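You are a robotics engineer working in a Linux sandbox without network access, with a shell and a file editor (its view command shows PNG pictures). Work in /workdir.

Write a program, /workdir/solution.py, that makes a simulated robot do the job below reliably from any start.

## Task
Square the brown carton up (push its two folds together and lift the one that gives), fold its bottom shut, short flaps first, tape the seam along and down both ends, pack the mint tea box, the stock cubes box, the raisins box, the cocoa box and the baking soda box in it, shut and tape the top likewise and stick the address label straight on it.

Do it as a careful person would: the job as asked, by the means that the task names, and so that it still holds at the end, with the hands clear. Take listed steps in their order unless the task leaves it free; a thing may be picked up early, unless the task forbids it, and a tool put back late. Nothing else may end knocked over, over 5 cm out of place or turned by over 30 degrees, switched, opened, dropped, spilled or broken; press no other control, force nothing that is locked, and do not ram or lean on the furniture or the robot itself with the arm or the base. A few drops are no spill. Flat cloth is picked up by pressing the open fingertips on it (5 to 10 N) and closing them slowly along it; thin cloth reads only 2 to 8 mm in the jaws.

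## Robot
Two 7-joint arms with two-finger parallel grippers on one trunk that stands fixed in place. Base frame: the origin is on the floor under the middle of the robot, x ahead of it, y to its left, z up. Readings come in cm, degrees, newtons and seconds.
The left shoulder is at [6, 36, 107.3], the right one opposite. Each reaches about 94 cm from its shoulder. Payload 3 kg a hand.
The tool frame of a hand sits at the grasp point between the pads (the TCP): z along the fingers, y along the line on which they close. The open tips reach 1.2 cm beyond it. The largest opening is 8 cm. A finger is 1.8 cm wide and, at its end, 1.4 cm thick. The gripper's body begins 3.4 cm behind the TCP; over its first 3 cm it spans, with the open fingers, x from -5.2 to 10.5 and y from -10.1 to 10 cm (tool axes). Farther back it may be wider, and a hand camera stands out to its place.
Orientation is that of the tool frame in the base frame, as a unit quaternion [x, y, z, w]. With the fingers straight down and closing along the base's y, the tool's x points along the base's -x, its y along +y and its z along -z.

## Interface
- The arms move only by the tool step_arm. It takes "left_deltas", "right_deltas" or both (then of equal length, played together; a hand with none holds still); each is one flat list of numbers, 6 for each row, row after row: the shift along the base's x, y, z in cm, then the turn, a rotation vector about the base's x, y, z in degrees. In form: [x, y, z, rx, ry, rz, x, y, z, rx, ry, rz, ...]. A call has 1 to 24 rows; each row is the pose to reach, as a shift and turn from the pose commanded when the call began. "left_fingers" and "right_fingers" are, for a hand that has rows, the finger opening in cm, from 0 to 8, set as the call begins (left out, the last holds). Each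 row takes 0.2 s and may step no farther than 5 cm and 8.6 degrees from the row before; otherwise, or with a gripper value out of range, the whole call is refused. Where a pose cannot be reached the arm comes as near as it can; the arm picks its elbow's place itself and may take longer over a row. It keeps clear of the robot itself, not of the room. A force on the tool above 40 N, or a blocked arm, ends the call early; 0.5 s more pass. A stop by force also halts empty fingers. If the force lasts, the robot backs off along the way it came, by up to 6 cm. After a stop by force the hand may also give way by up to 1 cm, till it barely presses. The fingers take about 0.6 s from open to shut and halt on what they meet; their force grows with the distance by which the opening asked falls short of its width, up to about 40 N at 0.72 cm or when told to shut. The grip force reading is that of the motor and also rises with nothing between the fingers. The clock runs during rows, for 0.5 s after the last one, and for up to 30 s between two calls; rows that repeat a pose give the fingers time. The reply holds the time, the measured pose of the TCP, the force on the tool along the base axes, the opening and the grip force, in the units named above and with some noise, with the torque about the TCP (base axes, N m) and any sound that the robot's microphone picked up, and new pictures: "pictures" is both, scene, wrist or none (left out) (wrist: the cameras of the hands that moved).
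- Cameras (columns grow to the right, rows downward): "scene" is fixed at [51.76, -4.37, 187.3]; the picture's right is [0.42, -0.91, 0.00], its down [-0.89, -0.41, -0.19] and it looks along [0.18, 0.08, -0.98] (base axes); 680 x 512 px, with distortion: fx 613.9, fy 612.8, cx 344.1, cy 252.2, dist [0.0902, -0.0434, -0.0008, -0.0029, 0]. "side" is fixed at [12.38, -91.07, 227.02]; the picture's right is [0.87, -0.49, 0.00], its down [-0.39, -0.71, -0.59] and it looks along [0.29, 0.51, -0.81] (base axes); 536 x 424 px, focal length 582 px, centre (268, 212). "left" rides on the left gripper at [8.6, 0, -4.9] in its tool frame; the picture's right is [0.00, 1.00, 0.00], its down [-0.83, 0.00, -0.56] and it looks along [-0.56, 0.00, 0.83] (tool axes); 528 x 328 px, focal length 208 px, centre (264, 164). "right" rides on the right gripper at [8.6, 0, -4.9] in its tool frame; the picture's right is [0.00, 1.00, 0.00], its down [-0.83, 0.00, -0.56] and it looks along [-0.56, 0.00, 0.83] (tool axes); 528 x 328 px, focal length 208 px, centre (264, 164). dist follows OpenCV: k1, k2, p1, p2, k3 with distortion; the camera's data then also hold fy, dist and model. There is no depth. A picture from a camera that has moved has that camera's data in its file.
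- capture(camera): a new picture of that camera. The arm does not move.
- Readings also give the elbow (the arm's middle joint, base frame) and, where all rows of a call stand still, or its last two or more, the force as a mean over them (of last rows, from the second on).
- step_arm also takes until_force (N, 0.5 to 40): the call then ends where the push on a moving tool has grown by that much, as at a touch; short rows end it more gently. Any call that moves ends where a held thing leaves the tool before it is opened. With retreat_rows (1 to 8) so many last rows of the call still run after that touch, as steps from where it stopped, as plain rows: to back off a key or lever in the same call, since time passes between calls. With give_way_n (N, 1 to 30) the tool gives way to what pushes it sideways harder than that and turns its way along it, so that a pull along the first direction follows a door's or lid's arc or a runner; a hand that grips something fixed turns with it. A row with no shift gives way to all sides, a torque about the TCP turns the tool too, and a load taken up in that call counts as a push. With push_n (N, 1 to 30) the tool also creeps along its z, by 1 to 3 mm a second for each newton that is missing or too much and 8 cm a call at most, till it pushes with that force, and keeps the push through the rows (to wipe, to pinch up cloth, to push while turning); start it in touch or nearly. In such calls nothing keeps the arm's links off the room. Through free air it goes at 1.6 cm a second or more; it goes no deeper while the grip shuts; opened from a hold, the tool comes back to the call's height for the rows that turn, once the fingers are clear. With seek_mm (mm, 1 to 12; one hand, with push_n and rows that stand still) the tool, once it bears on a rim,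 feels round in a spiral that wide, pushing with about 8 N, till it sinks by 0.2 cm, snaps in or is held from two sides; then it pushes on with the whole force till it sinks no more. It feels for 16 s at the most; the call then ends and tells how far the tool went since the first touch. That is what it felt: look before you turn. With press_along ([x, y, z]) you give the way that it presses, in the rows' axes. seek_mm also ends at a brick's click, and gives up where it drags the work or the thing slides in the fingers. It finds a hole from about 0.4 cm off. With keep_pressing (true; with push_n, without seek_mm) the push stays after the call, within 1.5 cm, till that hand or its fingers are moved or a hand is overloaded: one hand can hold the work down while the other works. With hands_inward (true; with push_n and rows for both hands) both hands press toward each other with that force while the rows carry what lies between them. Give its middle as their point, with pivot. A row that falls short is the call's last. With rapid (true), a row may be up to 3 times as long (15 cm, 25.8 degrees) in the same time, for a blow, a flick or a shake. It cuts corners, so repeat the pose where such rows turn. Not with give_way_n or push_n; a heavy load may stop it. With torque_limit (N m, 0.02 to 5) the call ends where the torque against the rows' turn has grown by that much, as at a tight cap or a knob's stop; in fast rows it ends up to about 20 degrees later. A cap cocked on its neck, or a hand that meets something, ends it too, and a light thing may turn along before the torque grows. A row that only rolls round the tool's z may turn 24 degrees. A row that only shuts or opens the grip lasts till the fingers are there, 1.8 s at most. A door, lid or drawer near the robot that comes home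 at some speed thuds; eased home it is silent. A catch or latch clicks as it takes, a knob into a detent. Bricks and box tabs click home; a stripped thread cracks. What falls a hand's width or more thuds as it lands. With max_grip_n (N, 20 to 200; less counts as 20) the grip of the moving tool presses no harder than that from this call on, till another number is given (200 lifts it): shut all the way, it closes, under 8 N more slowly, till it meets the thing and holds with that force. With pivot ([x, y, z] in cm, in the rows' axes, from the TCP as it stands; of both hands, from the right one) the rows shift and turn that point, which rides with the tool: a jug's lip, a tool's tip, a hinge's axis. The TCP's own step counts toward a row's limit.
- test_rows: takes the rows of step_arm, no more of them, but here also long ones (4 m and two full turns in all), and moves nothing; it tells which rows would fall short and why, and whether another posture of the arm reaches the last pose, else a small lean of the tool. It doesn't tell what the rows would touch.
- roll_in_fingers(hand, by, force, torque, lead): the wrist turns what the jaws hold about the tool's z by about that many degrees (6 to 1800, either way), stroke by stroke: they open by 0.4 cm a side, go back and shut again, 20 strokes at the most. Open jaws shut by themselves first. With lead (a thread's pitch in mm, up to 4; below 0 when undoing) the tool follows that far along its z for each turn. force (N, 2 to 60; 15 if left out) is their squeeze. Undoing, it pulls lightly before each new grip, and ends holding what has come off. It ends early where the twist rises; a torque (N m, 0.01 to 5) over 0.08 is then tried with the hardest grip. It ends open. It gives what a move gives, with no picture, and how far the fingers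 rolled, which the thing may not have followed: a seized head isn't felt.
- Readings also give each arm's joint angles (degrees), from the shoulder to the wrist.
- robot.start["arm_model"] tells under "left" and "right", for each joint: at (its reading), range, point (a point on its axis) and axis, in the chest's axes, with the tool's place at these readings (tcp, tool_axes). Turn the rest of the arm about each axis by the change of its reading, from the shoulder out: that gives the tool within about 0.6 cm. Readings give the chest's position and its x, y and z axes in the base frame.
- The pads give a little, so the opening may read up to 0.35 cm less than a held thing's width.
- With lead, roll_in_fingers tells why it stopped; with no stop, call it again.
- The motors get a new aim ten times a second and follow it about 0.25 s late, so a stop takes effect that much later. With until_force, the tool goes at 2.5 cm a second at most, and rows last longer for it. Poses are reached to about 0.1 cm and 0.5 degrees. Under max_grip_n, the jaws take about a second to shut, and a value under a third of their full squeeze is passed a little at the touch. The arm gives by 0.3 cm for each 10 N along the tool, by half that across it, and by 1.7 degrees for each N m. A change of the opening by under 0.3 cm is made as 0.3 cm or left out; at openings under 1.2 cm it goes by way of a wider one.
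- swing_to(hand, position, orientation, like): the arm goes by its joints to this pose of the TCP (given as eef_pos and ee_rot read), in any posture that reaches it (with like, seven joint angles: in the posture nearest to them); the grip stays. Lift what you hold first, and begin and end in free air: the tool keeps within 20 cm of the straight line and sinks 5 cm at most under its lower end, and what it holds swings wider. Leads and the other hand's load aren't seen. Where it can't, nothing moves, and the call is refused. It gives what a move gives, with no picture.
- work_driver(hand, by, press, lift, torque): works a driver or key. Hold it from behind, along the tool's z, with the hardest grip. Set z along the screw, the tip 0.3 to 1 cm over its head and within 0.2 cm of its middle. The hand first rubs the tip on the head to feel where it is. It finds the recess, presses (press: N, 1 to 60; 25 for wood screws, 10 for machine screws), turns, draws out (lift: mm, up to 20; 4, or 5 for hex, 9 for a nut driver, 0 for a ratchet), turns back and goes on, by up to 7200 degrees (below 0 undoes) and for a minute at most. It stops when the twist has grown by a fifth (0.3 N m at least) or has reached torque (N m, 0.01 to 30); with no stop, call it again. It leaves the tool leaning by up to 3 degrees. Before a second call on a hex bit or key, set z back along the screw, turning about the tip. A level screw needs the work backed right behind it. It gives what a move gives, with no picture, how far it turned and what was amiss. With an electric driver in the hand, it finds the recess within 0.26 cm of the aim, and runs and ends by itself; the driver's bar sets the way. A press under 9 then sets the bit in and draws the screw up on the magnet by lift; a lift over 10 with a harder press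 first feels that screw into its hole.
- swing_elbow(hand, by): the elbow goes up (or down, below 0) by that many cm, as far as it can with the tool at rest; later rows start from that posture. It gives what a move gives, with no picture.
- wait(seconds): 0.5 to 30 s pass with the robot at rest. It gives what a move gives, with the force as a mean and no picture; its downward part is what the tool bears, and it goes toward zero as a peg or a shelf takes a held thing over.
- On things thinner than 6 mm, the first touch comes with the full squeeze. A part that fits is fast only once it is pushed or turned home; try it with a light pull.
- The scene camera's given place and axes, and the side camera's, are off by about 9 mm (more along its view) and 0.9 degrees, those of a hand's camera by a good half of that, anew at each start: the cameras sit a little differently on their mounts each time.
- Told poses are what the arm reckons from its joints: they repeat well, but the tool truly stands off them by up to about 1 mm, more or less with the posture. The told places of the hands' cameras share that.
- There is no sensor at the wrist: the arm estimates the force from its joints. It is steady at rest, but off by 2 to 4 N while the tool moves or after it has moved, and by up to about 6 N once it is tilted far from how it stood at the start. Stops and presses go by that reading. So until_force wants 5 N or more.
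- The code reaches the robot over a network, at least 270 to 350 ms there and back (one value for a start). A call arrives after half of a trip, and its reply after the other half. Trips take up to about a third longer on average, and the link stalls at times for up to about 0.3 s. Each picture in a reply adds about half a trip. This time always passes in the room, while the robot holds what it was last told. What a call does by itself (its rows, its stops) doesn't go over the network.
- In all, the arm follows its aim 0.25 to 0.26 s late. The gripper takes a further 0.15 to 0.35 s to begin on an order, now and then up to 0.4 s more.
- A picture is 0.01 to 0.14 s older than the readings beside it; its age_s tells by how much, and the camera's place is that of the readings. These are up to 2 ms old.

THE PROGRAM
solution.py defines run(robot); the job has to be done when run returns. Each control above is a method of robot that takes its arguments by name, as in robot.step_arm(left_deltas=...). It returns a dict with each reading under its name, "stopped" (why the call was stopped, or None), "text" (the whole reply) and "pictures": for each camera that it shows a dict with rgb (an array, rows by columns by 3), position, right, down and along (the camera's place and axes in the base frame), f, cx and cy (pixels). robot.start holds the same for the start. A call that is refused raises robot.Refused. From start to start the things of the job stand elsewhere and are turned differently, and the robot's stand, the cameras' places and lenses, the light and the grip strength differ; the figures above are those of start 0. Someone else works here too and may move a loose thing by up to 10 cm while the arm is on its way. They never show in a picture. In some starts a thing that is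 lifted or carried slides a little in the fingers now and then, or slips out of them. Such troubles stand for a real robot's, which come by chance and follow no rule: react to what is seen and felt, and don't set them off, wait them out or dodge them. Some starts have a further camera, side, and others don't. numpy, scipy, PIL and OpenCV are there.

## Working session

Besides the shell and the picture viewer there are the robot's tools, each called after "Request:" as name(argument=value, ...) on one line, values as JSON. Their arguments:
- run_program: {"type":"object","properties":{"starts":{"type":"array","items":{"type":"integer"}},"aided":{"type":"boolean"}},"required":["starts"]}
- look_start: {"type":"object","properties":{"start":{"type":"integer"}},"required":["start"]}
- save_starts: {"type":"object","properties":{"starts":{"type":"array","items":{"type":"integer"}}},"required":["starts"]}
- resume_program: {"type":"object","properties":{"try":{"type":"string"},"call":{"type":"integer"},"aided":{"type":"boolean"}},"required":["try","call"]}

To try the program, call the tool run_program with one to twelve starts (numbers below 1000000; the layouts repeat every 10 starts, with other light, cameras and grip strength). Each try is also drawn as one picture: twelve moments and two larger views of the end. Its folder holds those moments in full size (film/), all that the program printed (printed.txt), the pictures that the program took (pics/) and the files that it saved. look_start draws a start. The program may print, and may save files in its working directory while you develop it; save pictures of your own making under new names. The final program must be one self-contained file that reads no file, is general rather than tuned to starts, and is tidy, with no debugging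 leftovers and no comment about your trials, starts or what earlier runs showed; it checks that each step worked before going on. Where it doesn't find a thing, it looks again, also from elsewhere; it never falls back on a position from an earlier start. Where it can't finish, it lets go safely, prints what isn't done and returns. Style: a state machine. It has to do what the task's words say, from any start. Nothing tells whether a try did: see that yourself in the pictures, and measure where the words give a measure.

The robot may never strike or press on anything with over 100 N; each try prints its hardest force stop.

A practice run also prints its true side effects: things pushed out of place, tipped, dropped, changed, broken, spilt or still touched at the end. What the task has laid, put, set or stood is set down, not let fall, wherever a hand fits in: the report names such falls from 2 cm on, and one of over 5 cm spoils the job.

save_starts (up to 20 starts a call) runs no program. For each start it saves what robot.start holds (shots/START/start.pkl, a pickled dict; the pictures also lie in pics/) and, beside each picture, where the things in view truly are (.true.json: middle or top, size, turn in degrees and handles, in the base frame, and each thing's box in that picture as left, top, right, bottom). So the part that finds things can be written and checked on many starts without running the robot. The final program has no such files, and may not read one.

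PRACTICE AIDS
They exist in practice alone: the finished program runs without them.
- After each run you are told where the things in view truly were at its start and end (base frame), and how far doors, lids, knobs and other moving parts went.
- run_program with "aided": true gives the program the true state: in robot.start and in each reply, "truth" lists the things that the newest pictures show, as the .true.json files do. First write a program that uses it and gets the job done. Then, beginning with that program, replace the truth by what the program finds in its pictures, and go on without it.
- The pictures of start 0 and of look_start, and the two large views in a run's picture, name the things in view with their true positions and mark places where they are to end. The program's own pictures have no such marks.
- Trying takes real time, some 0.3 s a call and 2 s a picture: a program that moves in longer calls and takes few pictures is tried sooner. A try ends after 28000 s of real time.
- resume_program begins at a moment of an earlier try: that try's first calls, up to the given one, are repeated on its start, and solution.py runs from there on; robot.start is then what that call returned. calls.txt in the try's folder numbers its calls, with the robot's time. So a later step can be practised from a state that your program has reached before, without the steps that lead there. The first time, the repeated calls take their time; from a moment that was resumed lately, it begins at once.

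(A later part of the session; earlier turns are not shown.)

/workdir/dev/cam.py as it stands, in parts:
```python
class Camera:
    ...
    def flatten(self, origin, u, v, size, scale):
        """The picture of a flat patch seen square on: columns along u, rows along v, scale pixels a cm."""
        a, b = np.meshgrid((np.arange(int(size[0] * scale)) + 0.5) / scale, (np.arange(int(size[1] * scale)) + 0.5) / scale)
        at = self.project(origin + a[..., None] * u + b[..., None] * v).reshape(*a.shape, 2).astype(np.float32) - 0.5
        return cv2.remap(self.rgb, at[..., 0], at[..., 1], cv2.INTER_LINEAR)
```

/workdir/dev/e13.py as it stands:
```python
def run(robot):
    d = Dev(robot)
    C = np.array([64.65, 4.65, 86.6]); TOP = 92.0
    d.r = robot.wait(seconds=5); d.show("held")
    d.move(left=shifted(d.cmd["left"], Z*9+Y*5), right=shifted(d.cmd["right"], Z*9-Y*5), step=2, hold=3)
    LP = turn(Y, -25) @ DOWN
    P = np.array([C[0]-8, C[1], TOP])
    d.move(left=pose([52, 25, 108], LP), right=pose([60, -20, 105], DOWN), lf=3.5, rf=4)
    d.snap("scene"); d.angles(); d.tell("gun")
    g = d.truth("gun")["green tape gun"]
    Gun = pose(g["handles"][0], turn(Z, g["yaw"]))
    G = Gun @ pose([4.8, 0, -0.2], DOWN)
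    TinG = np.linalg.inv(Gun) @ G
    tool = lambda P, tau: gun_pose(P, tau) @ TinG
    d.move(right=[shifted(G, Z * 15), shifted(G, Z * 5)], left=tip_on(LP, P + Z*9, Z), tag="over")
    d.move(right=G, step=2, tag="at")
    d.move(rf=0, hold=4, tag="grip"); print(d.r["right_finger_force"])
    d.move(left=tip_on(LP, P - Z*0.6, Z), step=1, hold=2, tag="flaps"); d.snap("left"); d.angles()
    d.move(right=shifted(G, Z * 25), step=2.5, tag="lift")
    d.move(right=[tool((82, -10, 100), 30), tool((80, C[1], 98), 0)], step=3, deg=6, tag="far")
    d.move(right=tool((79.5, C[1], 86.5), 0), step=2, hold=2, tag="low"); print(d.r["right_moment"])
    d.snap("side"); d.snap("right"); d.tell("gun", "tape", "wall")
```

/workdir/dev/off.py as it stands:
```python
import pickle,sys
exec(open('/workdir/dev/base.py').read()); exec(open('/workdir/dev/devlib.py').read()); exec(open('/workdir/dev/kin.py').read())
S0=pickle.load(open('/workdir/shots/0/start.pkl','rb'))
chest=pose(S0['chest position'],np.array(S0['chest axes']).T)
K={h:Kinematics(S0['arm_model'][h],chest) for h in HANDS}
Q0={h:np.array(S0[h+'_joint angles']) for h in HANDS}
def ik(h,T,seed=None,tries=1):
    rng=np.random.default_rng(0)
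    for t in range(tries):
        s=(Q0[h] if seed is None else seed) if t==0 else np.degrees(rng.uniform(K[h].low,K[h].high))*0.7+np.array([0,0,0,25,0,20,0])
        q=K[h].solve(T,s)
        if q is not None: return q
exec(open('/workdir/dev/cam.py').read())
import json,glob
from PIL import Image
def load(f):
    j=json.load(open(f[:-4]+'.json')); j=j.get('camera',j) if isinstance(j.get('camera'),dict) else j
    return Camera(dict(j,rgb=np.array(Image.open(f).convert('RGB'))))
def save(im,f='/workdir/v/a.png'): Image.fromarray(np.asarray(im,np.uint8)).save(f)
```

View /workdir/v/a.png

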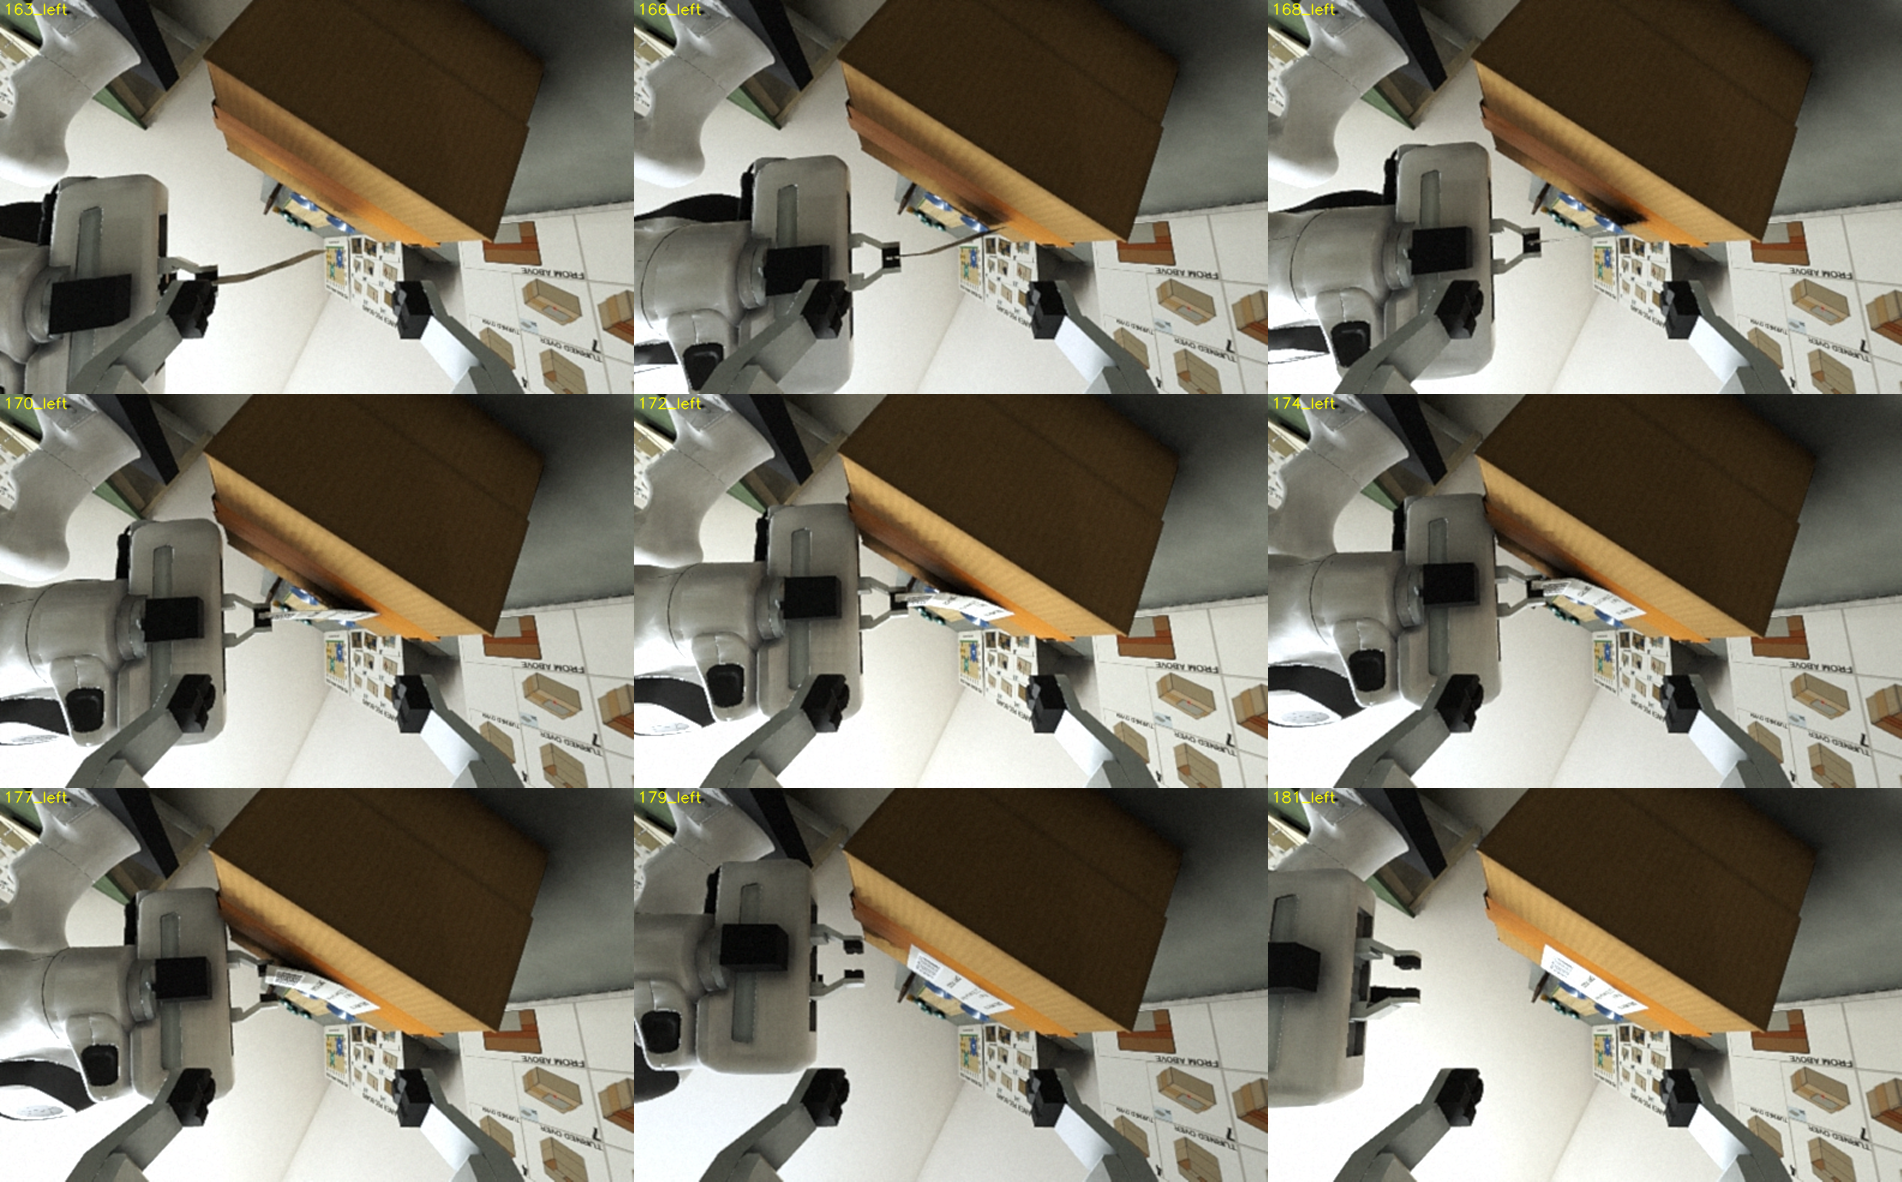

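```bash
cd /workdir/dev; cat > lay.py <<'EOF'
exec(open('off.py').read())
ims=[]
for s in range(10):
    f=glob.glob(f'../shots/{s}/pics/*scene.png')[0]; c=load(f)
    S=pickle.load(open(f'../shots/{s}/start.pkl','rb'))
    im=c.flatten(np.array([105,60,75.]),-Y,-X,(120,60),5.5).copy()
    for x in range(50,101,10): cv2.line(im,(0,int((105-x)*5.5)),(8,int((105-x)*5.5)),(255,0,0)); cv2.putText(im,str(x),(9,int((105-x)*5.5)+4),0,0.35,(255,255,0))
    for y in range(-50,51,10): cv2.line(im,(int((60-y)*5.5),320),(int((60-y)*5.5),330),(255,0,0)); cv2.putText(im,str(y),(int((60-y)*5.5)-8,316),0,0.35,(255,255,0))
    cv2.putText(im,str(s),(30,20),0,0.7,(0,255,0),2)
    ims.append(im)
    T={}
    for j in glob.glob(f'../shots/{s}/pics/*.true.json'):
        for t in json.load(open(j))['things']: T[t['name']]=t
    print(s,S['chest position'],'gun',T['green tape gun']['handles'][0][:2],T['green tape gun']['yaw'],'label',T['address label']['centre'],T['address label']['yaw'],[ (*T[n+' box']['centre'][:2],T[n+' box']['yaw']) for n in ('mint tea','stock cubes','raisins','cocoa','baking soda')])
ims+=[ims[0]*0]*2
save(np.vstack([np.hstack(ims[i:i+3]) for i in range(0,12,3)]))
EOF
python3 lay.py
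```

```text
0 [-0.0, -0.0, 107.28] gun [70.8, -23.6] -4.0 label [62.3, -39.7, 81.5] -101.0 [(76.3, 29.6, 160.0), (65.1, 37.7, 131.0), (93.8, 38.0, -46.0), (76.9, 38.8, 24.0), (88.9, 29.0, 17.0)]
1 [0.01, 0.01, 107.31] gun [61.0, -17.7] -7.0 label [74.1, -33.5, 81.5] -95.0 [(83.2, 30.3, 168.0), (59.7, 45.1, 111.0), (69.4, 36.4, 167.0), (82.6, 39.1, 175.0), (89.3, 21.3, -49.0)]
2 [0.01, 0.02, 107.3] gun [68.7, -34.7] -2.0 label [65.4, -49.0, 81.5] -90.0 [(75.6, 26.7, -86.0), (63.5, 16.4, -5.0), (65.0, 30.9, 44.0), (92.5, 30.8, 11.0), (88.5, 19.9, 106.0)]
3 [0.01, 0.01, 107.3] gun [63.5, -16.2] 0.0 label [61.5, -28.0, 81.5] -90.0 [(57.7, 35.3, -165.0), (62.7, 50.3, -129.0), (88.7, 26.0, -89.0), (69.6, 39.8, -124.0), (84.0, 48.5, -159.0)]Traceback (most recent call last):
  File "/workdir/dev/lay.py", line 14, in <module>
    print(s,S['chest position'],'gun',T['green tape gun']['handles'][0][:2],T['green tape gun']['yaw'],'label',T['address label']['centre'],T['address label']['yaw'],[ (*T[n+' box']['centre'][:2],T[n+' box']['yaw']) for n in ('mint tea','stock cubes','raisins','cocoa','baking soda')])
                                      ~^^^^^^^^^^^^^^^^^^
KeyError: 'green tape gun'
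```

View /workdir/v/a.png

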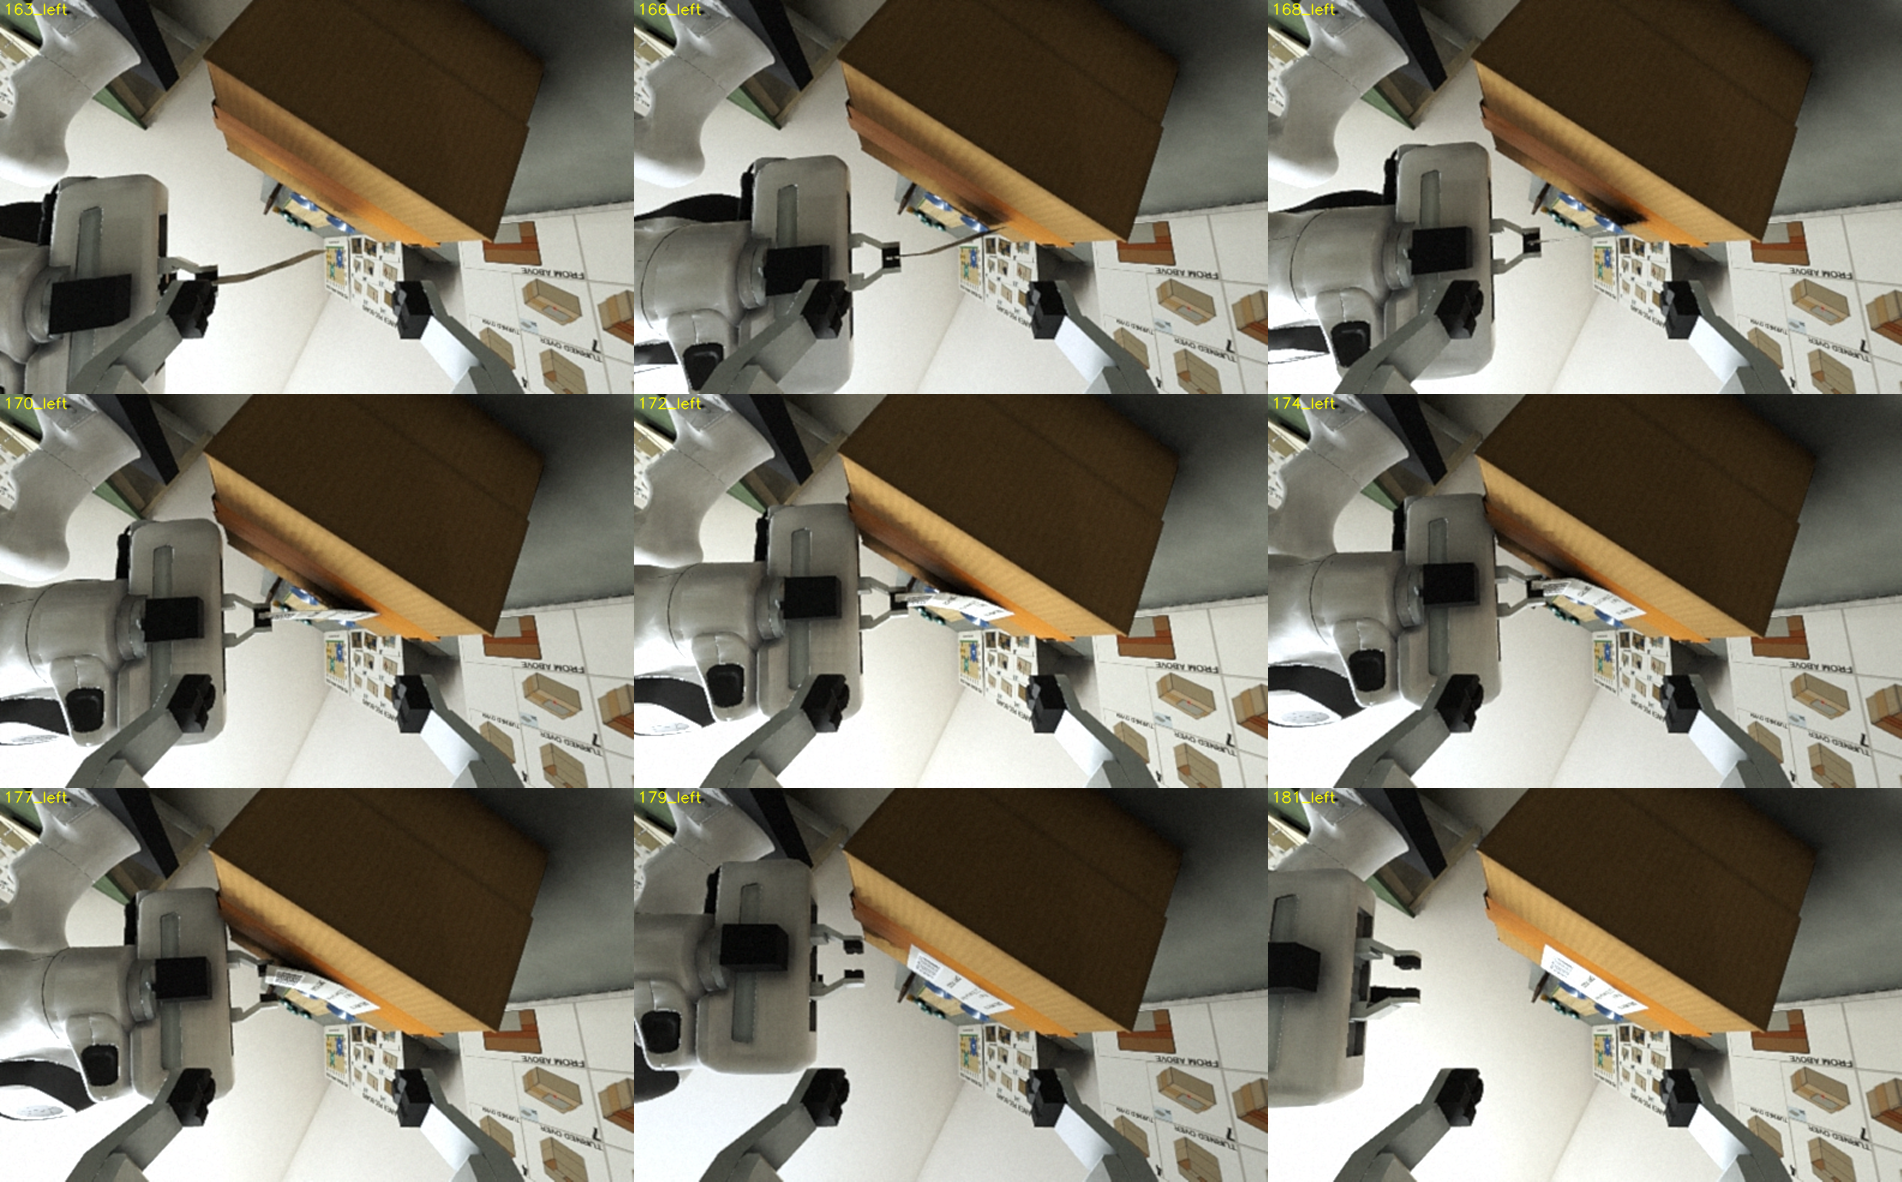

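```bash
cd /workdir; ls; ls dev; cat dev/lay.py; cat dev/base.py; cat dev/devlib.py
```

```text
__pycache__
dev
pics
runs
shots
solution.py
start0
v
base.py
cam.py
devlib.py
e1.py
e10.py
e11.py
e12.py
e13.py
e14.py
e15.py
e16.py
e17.py
e18.py
e19.py
e2.py
e20.py
e21.py
e3.py
e4.py
e5.py
e6.py
e7.py
e8.py
e9.py
fitcam.py
g1.py
g2.py
kin.py
lay.py
mk.sh
mont.py
off.py
t.py
exec(open('off.py').read())
ims=[]
for s in range(10):
    f=glob.glob(f'../shots/{s}/pics/*scene.png')[0]; c=load(f)
    S=pickle.load(open(f'../shots/{s}/start.pkl','rb'))
    im=c.flatten(np.array([105,60,75.]),-Y,-X,(120,60),5.5).copy()
    for x in range(50,101,10): cv2.line(im,(0,int((105-x)*5.5)),(8,int((105-x)*5.5)),(255,0,0)); cv2.putText(im,str(x),(9,int((105-x)*5.5)+4),0,0.35,(255,255,0))
    for y in range(-50,51,10): cv2.line(im,(int((60-y)*5.5),320),(int((60-y)*5.5),330),(255,0,0)); cv2.putText(im,str(y),(int((60-y)*5.5)-8,316),0,0.35,(255,255,0))
    cv2.putText(im,str(s),(30,20),0,0.7,(0,255,0),2)
    ims.append(im)
    T={}
    for j in glob.glob(f'../shots/{s}/pics/*.true.json'):
        for t in json.load(open(j))['things']: T[t['name']]=t
    print(s,S['chest position'],'gun',T['green tape gun']['handles'][0][:2],T['green tape gun']['yaw'],'label',T['address label']['centre'],T['address label']['yaw'],[ (*T[n+' box']['centre'][:2],T[n+' box']['yaw']) for n in ('mint tea','stock cubes','raisins','cocoa','baking soda')])
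ims+=[ims[0]*0]*2
save(np.vstack([np.hstack(ims[i:i+3]) for i in range(0,12,3)]))
import numpy as np
import cv2
from scipy.spatial.transform import Rotation as Rot

HANDS = ("left", "right")
X, Y, Z = np.eye(3)


def unit(v):
    v = np.asarray(v, float)
    return v / np.linalg.norm(v)


def turn(axis, deg):
    return Rot.from_rotvec(unit(axis) * np.radians(deg)).as_matrix()


def pose(p=(0, 0, 0), R=np.eye(3)):
    T = np.eye(4)
    T[:3, :3], T[:3, 3] = R, p
    return T


def axes(z, x=None, y=None):
    z = unit(z)
    if x is not None:
        x = unit(np.asarray(x, float) - np.dot(x, z) * z)
        return np.column_stack([x, np.cross(z, x), z])
    y = unit(np.asarray(y, float) - np.dot(y, z) * z)
    return np.column_stack([np.cross(y, z), y, z])


def apply(T, p):
    return np.asarray(p, float) @ T[:3, :3].T + T[:3, 3]


def shifted(T, d):
    return pose(T[:3, 3] + d, T[:3, :3])


def rotvec(R):
    return np.degrees(Rot.from_matrix(R).as_rotvec())


def blend(A, B, s):
    w = Rot.from_matrix(B[:3, :3] @ A[:3, :3].T).as_rotvec()
    return pose(A[:3, 3] + s * (B[:3, 3] - A[:3, 3]), Rot.from_rotvec(s * w).as_matrix() @ A[:3, :3])


def gap(A, B):
    return np.linalg.norm(B[:3, 3] - A[:3, 3]), np.linalg.norm(rotvec(B[:3, :3] @ A[:3, :3].T))


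DOWN = axes(-Z, x=-X)
import pickle, os
np.set_printoptions(precision=2, suppress=True, linewidth=200)

class Dev:
    def __init__(self, robot):
        self.robot = robot
        self.r = robot.start
        self.cmd = {h: self.at(h) for h in HANDS}
        self.n = 0
        self.moved = HANDS
        self.calls = 0
    def at(self, h):
        return pose(self.r[h + "_eef_pos"], Rot.from_quat(self.r[h + "_ee_rot"]).as_matrix())
    def force(self, h):
        return np.array(self.r[h + "_wrist_force"])
    def show(self, tag=""):
        r = self.r
        s = f"[{tag}] #{self.calls} t={r['clock']}"
        for h in self.moved:
            d = gap(self.at(h), self.cmd[h])
            s += f" | {h[0]} p={np.array(r[h+'_eef_pos'])} e={d[0]:.2f},{d[1]:.1f} F={np.array(r[h+'_wrist_force'])} o={r[h+'_opening']}"
        extra = [l for l in r["text"].split("\n") if not l.startswith(("clock", "left_", "right_", "chest", "left joints", "right joints"))]
        print(s, *[e[:130] for e in extra], sep="\n    ")
    def move(self, left=None, right=None, step=4.5, deg=8.0, hold=0, lf=None, rf=None, tag=None, **kw):
        keys = {h: ([k] if isinstance(k, np.ndarray) else list(k)) for h, k in (("left", left), ("right", right)) if k is not None}
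        for h, f in (("left", lf), ("right", rf)):
            if f is not None and h not in keys:
                keys[h] = [self.cmd[h]]
        m = max(len(k) for k in keys.values())
        for h in keys:
            keys[h] = [self.cmd[h]] + keys[h] + [keys[h][-1]] * (m - len(keys[h]))
        rows = {h: [] for h in keys}
        for i in range(m):
            n = 1
            for h in keys:
                d, a = gap(keys[h][i], keys[h][i + 1])
                n = max(n, int(np.ceil(d / step - 1e-6)), int(np.ceil(a / deg - 1e-6)))
            for h in keys:
                rows[h] += [blend(keys[h][i], keys[h][i + 1], (j + 1) / n) for j in range(n)]
        for h in keys:
            rows[h] += [rows[h][-1]] * hold
        total = len(next(iter(rows.values())))
        pics = kw.pop("pictures", None)
        for a in range(0, total, 24):
            args = dict(kw)
            for h in keys:
                C = self.cmd[h]
                args[h + "_deltas"] = [float(v) for T in rows[h][a:a + 24] for v in (*(T[:3, 3] - C[:3, 3]), *rotvec(T[:3, :3] @ C[:3, :3].T))]
            if lf is not None: args["left_fingers"] = float(lf)
            if rf is not None: args["right_fingers"] = float(rf)
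            if pics and a + 24 >= total: args["pictures"] = pics
            self.r = self.robot.step_arm(**args); self.calls += 1; self.moved = list(keys)
            for h in keys:
                self.cmd[h] = rows[h][a:a + 24][-1]
            if (tag is None or a + 24 < total) and 'heard' in self.r['text']: print('    #', self.calls, [l for l in self.r['text'].split('\n') if 'heard' in l])
            short = self.r["stopped"] or "out of reach" in self.r["text"]
            if short or "push_n" in kw or "give_way_n" in kw:
                if short: self.show(tag)
                for h in keys:
                    self.cmd[h] = self.at(h)
                if short: return self.r
        if tag is not None: self.show(tag)
        return self.r
    def swing(self, h, T, like=None, tag=None):
        kw = dict(hand=h, position=[float(v) for v in T[:3, 3]], orientation=[float(v) for v in Rot.from_matrix(T[:3, :3]).as_quat()])
        if like is not None: kw["like"] = [float(v) for v in like]
        self.r = self.robot.swing_to(**kw); self.calls += 1; self.moved = [h]
        self.cmd[h] = T if gap(T, self.at(h))[0] < 0.5 else self.at(h)
        if tag is not None: self.show(tag)
    def truth(self, *names):
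        out = {}
        for t in self.r.get("truth", []):
            if any(n in t["name"] for n in names):
                out[t["name"].replace("brown carton ", "")] = t
        return out
    def tell(self, *names):
        for n, t in self.truth(*names).items():
            print("      *", n, t.get("centre", t.get("top")), *[f"{k}={t[k]}" for k in ("now", "yaw", "tilt", "axis", "handles") if k in t and not (k in ("axis", "handles") and "carton" in t["name"])])
    def angles(self):
        print("      *", {"".join(w[0] for w in n.split()): t["now"] for n, t in self.truth("carton").items() if "now" in t})
    def snap(self, cam, name=None):
        r = self.robot.capture(camera=cam); self.calls += 1
        p = r["pictures"][cam]
        if 'heard' in r['text']: print('    cap', r['text'])
        name = name or f"{self.n:02d}_{cam}"
        self.n += 1
        pickle.dump(dict(r, reading={k: v for k, v in self.r.items() if k != "pictures"}), open(f"snap_{name}.pkl", "wb"))
        if "truth" in r: self.r["truth"] = r["truth"]
        self.last = r
        return p

CAM_IN_TOOL = pose([8.6, 0, -4.9], np.column_stack([[0, 1, 0], [-0.826, 0, -0.5636], [-0.5636, 0, 0.826]]))
CAM_IN_TOOL[:3, :3] = Rot.from_matrix(CAM_IN_TOOL[:3, :3]).as_matrix()
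def cam_pose(eye, target, right):
    return pose(eye, axes(np.array(target, float) - eye, x=right)) @ np.linalg.inv(CAM_IN_TOOL)
def sync(d, *hands):
    for h in hands or HANDS: d.cmd[h] = d.at(h)
def view(eye, tg, roll):
    z = unit(np.array(tg, float) - eye)
    return cam_pose(eye, tg, turn(z, roll) @ unit(np.cross(z, Z)))
```

```bash
cd /workdir/dev; cat off.py cam.py kin.py g1.py g2.py mk.sh; python3 - <<'E'
import json,glob
for s in range(10):
    T={}
    for j in glob.glob(f'../shots/{s}/pics/*.true.json'):
        for t in json.load(open(j))['things']: T[t['name']]=t
    print(s,[n for n in T if 'carton' not in n and 'box' not in n])
E
```

```text
import pickle,sys
exec(open('/workdir/dev/base.py').read()); exec(open('/workdir/dev/devlib.py').read()); exec(open('/workdir/dev/kin.py').read())
S0=pickle.load(open('/workdir/shots/0/start.pkl','rb'))
chest=pose(S0['chest position'],np.array(S0['chest axes']).T)
K={h:Kinematics(S0['arm_model'][h],chest) for h in HANDS}
Q0={h:np.array(S0[h+'_joint angles']) for h in HANDS}
def ik(h,T,seed=None,tries=1):
    rng=np.random.default_rng(0)
    for t in range(tries):
        s=(Q0[h] if seed is None else seed) if t==0 else np.degrees(rng.uniform(K[h].low,K[h].high))*0.7+np.array([0,0,0,25,0,20,0])
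        q=K[h].solve(T,s)
        if q is not None: return q
exec(open('/workdir/dev/cam.py').read())
import json,glob
from PIL import Image
def load(f):
    j=json.load(open(f[:-4]+'.json')); j=j.get('camera',j) if isinstance(j.get('camera'),dict) else j
    return Camera(dict(j,rgb=np.array(Image.open(f).convert('RGB'))))
def save(im,f='/workdir/v/a.png'): Image.fromarray(np.asarray(im,np.uint8)).save(f)


class Camera:
    """A picture together with the pinhole model that took it."""

    def __init__(self, picture):
        self.rgb = np.asarray(picture["rgb"], np.uint8)
        self.eye = np.array(picture["position"], float)
        self.R = Rot.from_matrix(np.column_stack([picture[k] for k in ("right", "down", "along")])).as_matrix()
        self.K = np.array([[picture["f"], 0, picture["cx"]], [0, picture.get("fy", picture["f"]), picture["cy"]], [0, 0, 1.0]])
        self.dist = np.array(picture.get("dist", np.zeros(5)), float)

    def project(self, points):
        p = (np.asarray(points, float).reshape(-1, 3) - self.eye) @ self.R
        depth = np.maximum(p[:, 2], 1e-3)
        x, y = p[:, 0] / depth, p[:, 1] / depth
        r2 = np.minimum(x * x + y * y, 1.0)
        k1, k2, p1, p2, k3 = self.dist
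        radial = 1 + r2 * (k1 + r2 * (k2 + r2 * k3))
        u = x * radial + 2 * p1 * x * y + p2 * (r2 + 2 * x * x)
        v = y * radial + 2 * p2 * x * y + p1 * (r2 + 2 * y * y)
        return np.column_stack([u, v]) * self.K.diagonal()[:2] + self.K[:2, 2]

    def rays(self, pixels):
        p = cv2.undistortPoints(np.asarray(pixels, float).reshape(-1, 1, 2), self.K, self.dist)[:, 0]
        return np.column_stack([p, np.ones(len(p))]) @ self.R.T

    def on_plane(self, pixels, point, normal=Z):
        rays = self.rays(pixels)
        return self.eye + rays * (np.dot(np.asarray(point) - self.eye, normal) / (rays @ normal))[:, None]

    def flatten(self, origin, u, v, size, scale):
        """The picture of a flat patch seen square on: columns along u, rows along v, scale pixels a cm."""
        a, b = np.meshgrid((np.arange(int(size[0] * scale)) + 0.5) / scale, (np.arange(int(size[1] * scale)) + 0.5) / scale)
        at = self.project(origin + a[..., None] * u + b[..., None] * v).reshape(*a.shape, 2).astype(np.float32) - 0.5
        return cv2.remap(self.rgb, at[..., 0], at[..., 1], cv2.INTER_LINEAR)


class Kinematics:
    """One arm's forward and inverse kinematics, from the robot's own description."""

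    def __init__(self, model, chest):
        self.zero = np.radians(model["at"])
        self.low, self.high = np.radians(model["range"]).T
        self.points = apply(chest, model["point"])
        self.dirs = np.array([unit(chest[:3, :3] @ a) for a in model["axis"]])
        self.tool = chest @ pose(model["tcp"], Rot.from_matrix(np.array(model["tool_axes"]).T).as_matrix())
        self.skew = np.array([np.cross(np.eye(3), a) for a in self.dirs])
        self.skew2 = self.skew @ self.skew

    def chain(self, q):
        d = (q - self.zero)[:, None, None]
        steps = np.eye(3) + np.sin(d) * self.skew + (1 - np.cos(d)) * self.skew2
        R, p = np.eye(3), np.zeros(3)
        points, dirs = np.empty((7, 3)), np.empty((7, 3))
        for i in range(7):
            points[i], dirs[i] = R @ self.points[i] + p, R @ self.dirs[i]
            R = R @ steps[i]
            p = points[i] - R @ self.points[i]
        return pose(p, R) @ self.tool, points, dirs

    def solve(self, T, seed, margin=2.0, rounds=60):
        """Joint angles (degrees) near the seed that reach T, or None."""
        q = np.radians(seed)
        low, high = self.low + np.radians(margin), self.high - np.radians(margin)
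        low[3] = np.radians(36)
        for _ in range(rounds):
            q = np.clip(q, low, high)
            now, points, dirs = self.chain(q)
            error = np.r_[(T[:3, 3] - now[:3, 3]) / 30, Rot.from_matrix(T[:3, :3] @ now[:3, :3].T).as_rotvec()]
            if np.linalg.norm(error) < 1e-3:
                return np.degrees(q)
            J = np.vstack([np.cross(dirs, now[:3, 3] - points).T / 30, dirs.T])
            for _ in range(2):
                step = J.T @ np.linalg.solve(J @ J.T + 1e-3 * np.eye(6), error)
                stuck = ((q <= low) & (step < 0)) | ((q >= high) & (step > 0))
                if not stuck.any():
                    break
                J[:, stuck] = 0
            q = q + step * min(1, 0.4 / max(np.abs(step).max(), 1e-9))
        return None
ROLLER = np.array([23.5, -3.3, 0])
def gun_pose(P, tau, head=X):
    t = np.radians(tau)
    R = axes(np.cross(head, Z), x=np.sin(t)*head - np.cos(t)*Z)
    return pose(np.array(P, float) - R @ ROLLER, R)
TAB = 74.0
def tip_on(R, point, normal, opening=0.0):
    """Tool pose whose fingertip touches the plane at point; normal looks toward the hand."""
    n = R.T @ normal
    corner = np.array([-0.95*np.clip(n[0]*5, -1, 1), -(opening/2 + 1.45)*np.clip(n[1]*5, -1, 1), 1.25])
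    return pose(np.asarray(point) - R @ corner, R)
def flap_point(hinge, inward, psi, r):
    s, c = np.sin(np.radians(psi)), np.cos(np.radians(psi))
    n = -inward*c + Z*s
    return hinge + r*(inward*s + Z*c) + 0.35*n, n
def finger_on(R, point, normal, side, opening):
    """Tool pose whose one fingertip (side = sign along the tool's y) touches the plane at point."""
    n = R.T @ normal
    corner = np.array([0, side*(opening/2 + 0.72) - 0.72*np.clip(n[1]*4, -1, 1), 1.25])
    return pose(np.asarray(point) - R @ corner, R)
#!/bin/bash
cd /workdir/dev; cat base.py kin.py devlib.py "$@" > /workdir/solution.py; python3 -m py_compile /workdir/solution.py
0 ['address label', 'label feeder', 'green tape gun']
1 ['address label', 'green tape gun', 'label feeder']
2 ['address label', 'green tape gun', 'label feeder']
3 ['address label', 'label feeder', 'green tape gun']
4 ['address label']
5 ['address label', 'green tape gun']
6 ['address label', 'green tape gun', 'label feeder']
7 ['address label']
8 ['address label', 'green tape gun', 'label feeder']
9 ['address label', 'green tape gun', 'label feeder']
```

```bash
cd /workdir/dev; cat > lay.py <<'E'
exec(open('off.py').read())
ims=[]
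for s in range(10):
    f=glob.glob(f'../shots/{s}/pics/*scene.png')[0]; c=load(f)
    S=pickle.load(open(f'../shots/{s}/start.pkl','rb'))
    im=c.flatten(np.array([105,60,75.]),-Y,-X,(120,60),5.5).copy()
    for x in range(50,101,10): cv2.line(im,(0,int((105-x)*5.5)),(8,int((105-x)*5.5)),(255,0,0)); cv2.putText(im,str(x),(9,int((105-x)*5.5)+4),0,0.35,(255,255,0))
    for y in range(-50,51,10): cv2.line(im,(int((60-y)*5.5),320),(int((60-y)*5.5),330),(255,0,0)); cv2.putText(im,str(y),(int((60-y)*5.5)-8,316),0,0.35,(255,255,0))
    cv2.putText(im,str(s),(30,20),0,0.7,(0,255,0),2)
    ims.append(im)
    T={}
    for ss in (s,s+10):
      for j in glob.glob(f'../shots/{ss}/pics/*.true.json'):
        for t in json.load(open(j))['things']: T.setdefault(t['name'],t)
    g=T.get('green tape gun')
    print(s,S['chest position'],'gun',g and (g['handles'][0][:2],g['yaw']),'label',T['address label']['centre'],T['address label']['yaw'],[ (*T[n+' box']['centre'][:2],T[n+' box']['yaw']) for n in ('mint tea','stock cubes','raisins','cocoa','baking soda') if n+' box' in T])
ims+=[ims[0]*0]*2
save(np.vstack([np.hstack(ims[i:i+3]) for i in range(0,12,3)]))
E
python3 lay.py
```

```text
0 [-0.0, -0.0, 107.28] gun ([70.8, -23.6], -4.0) label [62.3, -39.7, 81.5] -101.0 [(76.3, 29.6, 160.0), (65.1, 37.7, 131.0), (93.8, 38.0, -46.0), (76.9, 38.8, 24.0), (88.9, 29.0, 17.0)]
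1 [0.01, 0.01, 107.31] gun ([61.0, -17.7], -7.0) label [74.1, -33.5, 81.5] -95.0 [(83.2, 30.3, 168.0), (59.7, 45.1, 111.0), (69.4, 36.4, 167.0), (82.6, 39.1, 175.0), (89.3, 21.3, -49.0)]
2 [0.01, 0.02, 107.3] gun ([68.7, -34.7], -2.0) label [65.4, -49.0, 81.5] -90.0 [(75.6, 26.7, -86.0), (63.5, 16.4, -5.0), (65.0, 30.9, 44.0), (92.5, 30.8, 11.0), (88.5, 19.9, 106.0)]
3 [0.01, 0.01, 107.3] gun ([63.5, -16.2], 0.0) label [61.5, -28.0, 81.5] -90.0 [(57.7, 35.3, -165.0), (62.7, 50.3, -129.0), (88.7, 26.0, -89.0), (69.6, 39.8, -124.0), (84.0, 48.5, -159.0)]
4 [-0.01, -0.01, 107.29] gun ([63.5, -21.2], 0.0) label [61.5, -33.0, 81.5] -90.0 [(86.2, 22.9, 31.0), (67.4, 44.1, -78.0), (84.2, 9.3, 16.0), (78.7, 45.8, -113.0), (91.5, 34.9, -95.0)]
5 [0.01, 0.01, 107.3] gun ([63.5, -26.2], 0.0) label [61.5, -38.0, 81.5] -90.0 [(62.8, 29.2, 9.0), (54.2, 34.7, 86.0), (75.8, 28.9, 68.0), (81.0, 42.4, 73.0), (87.4, 31.5, -64.0)]
6 [-0.0, -0.0, 107.3] gun ([59.7, -25.4], -1.0) label [63.2, -39.3, 81.5] -84.0 [(60.7, 31.1, 122.0), (58.1, 41.6, -165.0), (73.4, 32.3, 95.0), (70.2, 41.3, -153.0), (86.9, 29.4, 37.0)]
7 [0.0, 0.0, 107.3] gun None label [66.5, -39.2, 81.5] -99.0 [(63.6, 31.1, 95.0), (92.8, 29.0, 89.0), (77.1, 30.0, 73.0), (74.3, 39.8, -95.0), (92.9, 38.8, -155.0)]
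8 [-0.02, -0.0, 107.3] gun ([67.9, -22.9], -2.0) label [66.9, -38.9, 81.5] -106.0 [(67.2, 27.9, 135.0), (90.6, 25.7, 81.0), (58.2, 30.1, -82.0), (71.9, 39.6, -143.0), (55.1, 16.6, 72.0)]
9 [-0.02, -0.0, 107.29] gun ([63.5, -31.2], 0.0) label [61.5, -43.0, 81.5] -90.0 [(88.3, 26.6, 0.0), (63.3, 37.8, -98.0), (73.5, 26.0, -38.0), (83.9, 36.7, -64.0), (89.7, 19.0, -88.0)]
```

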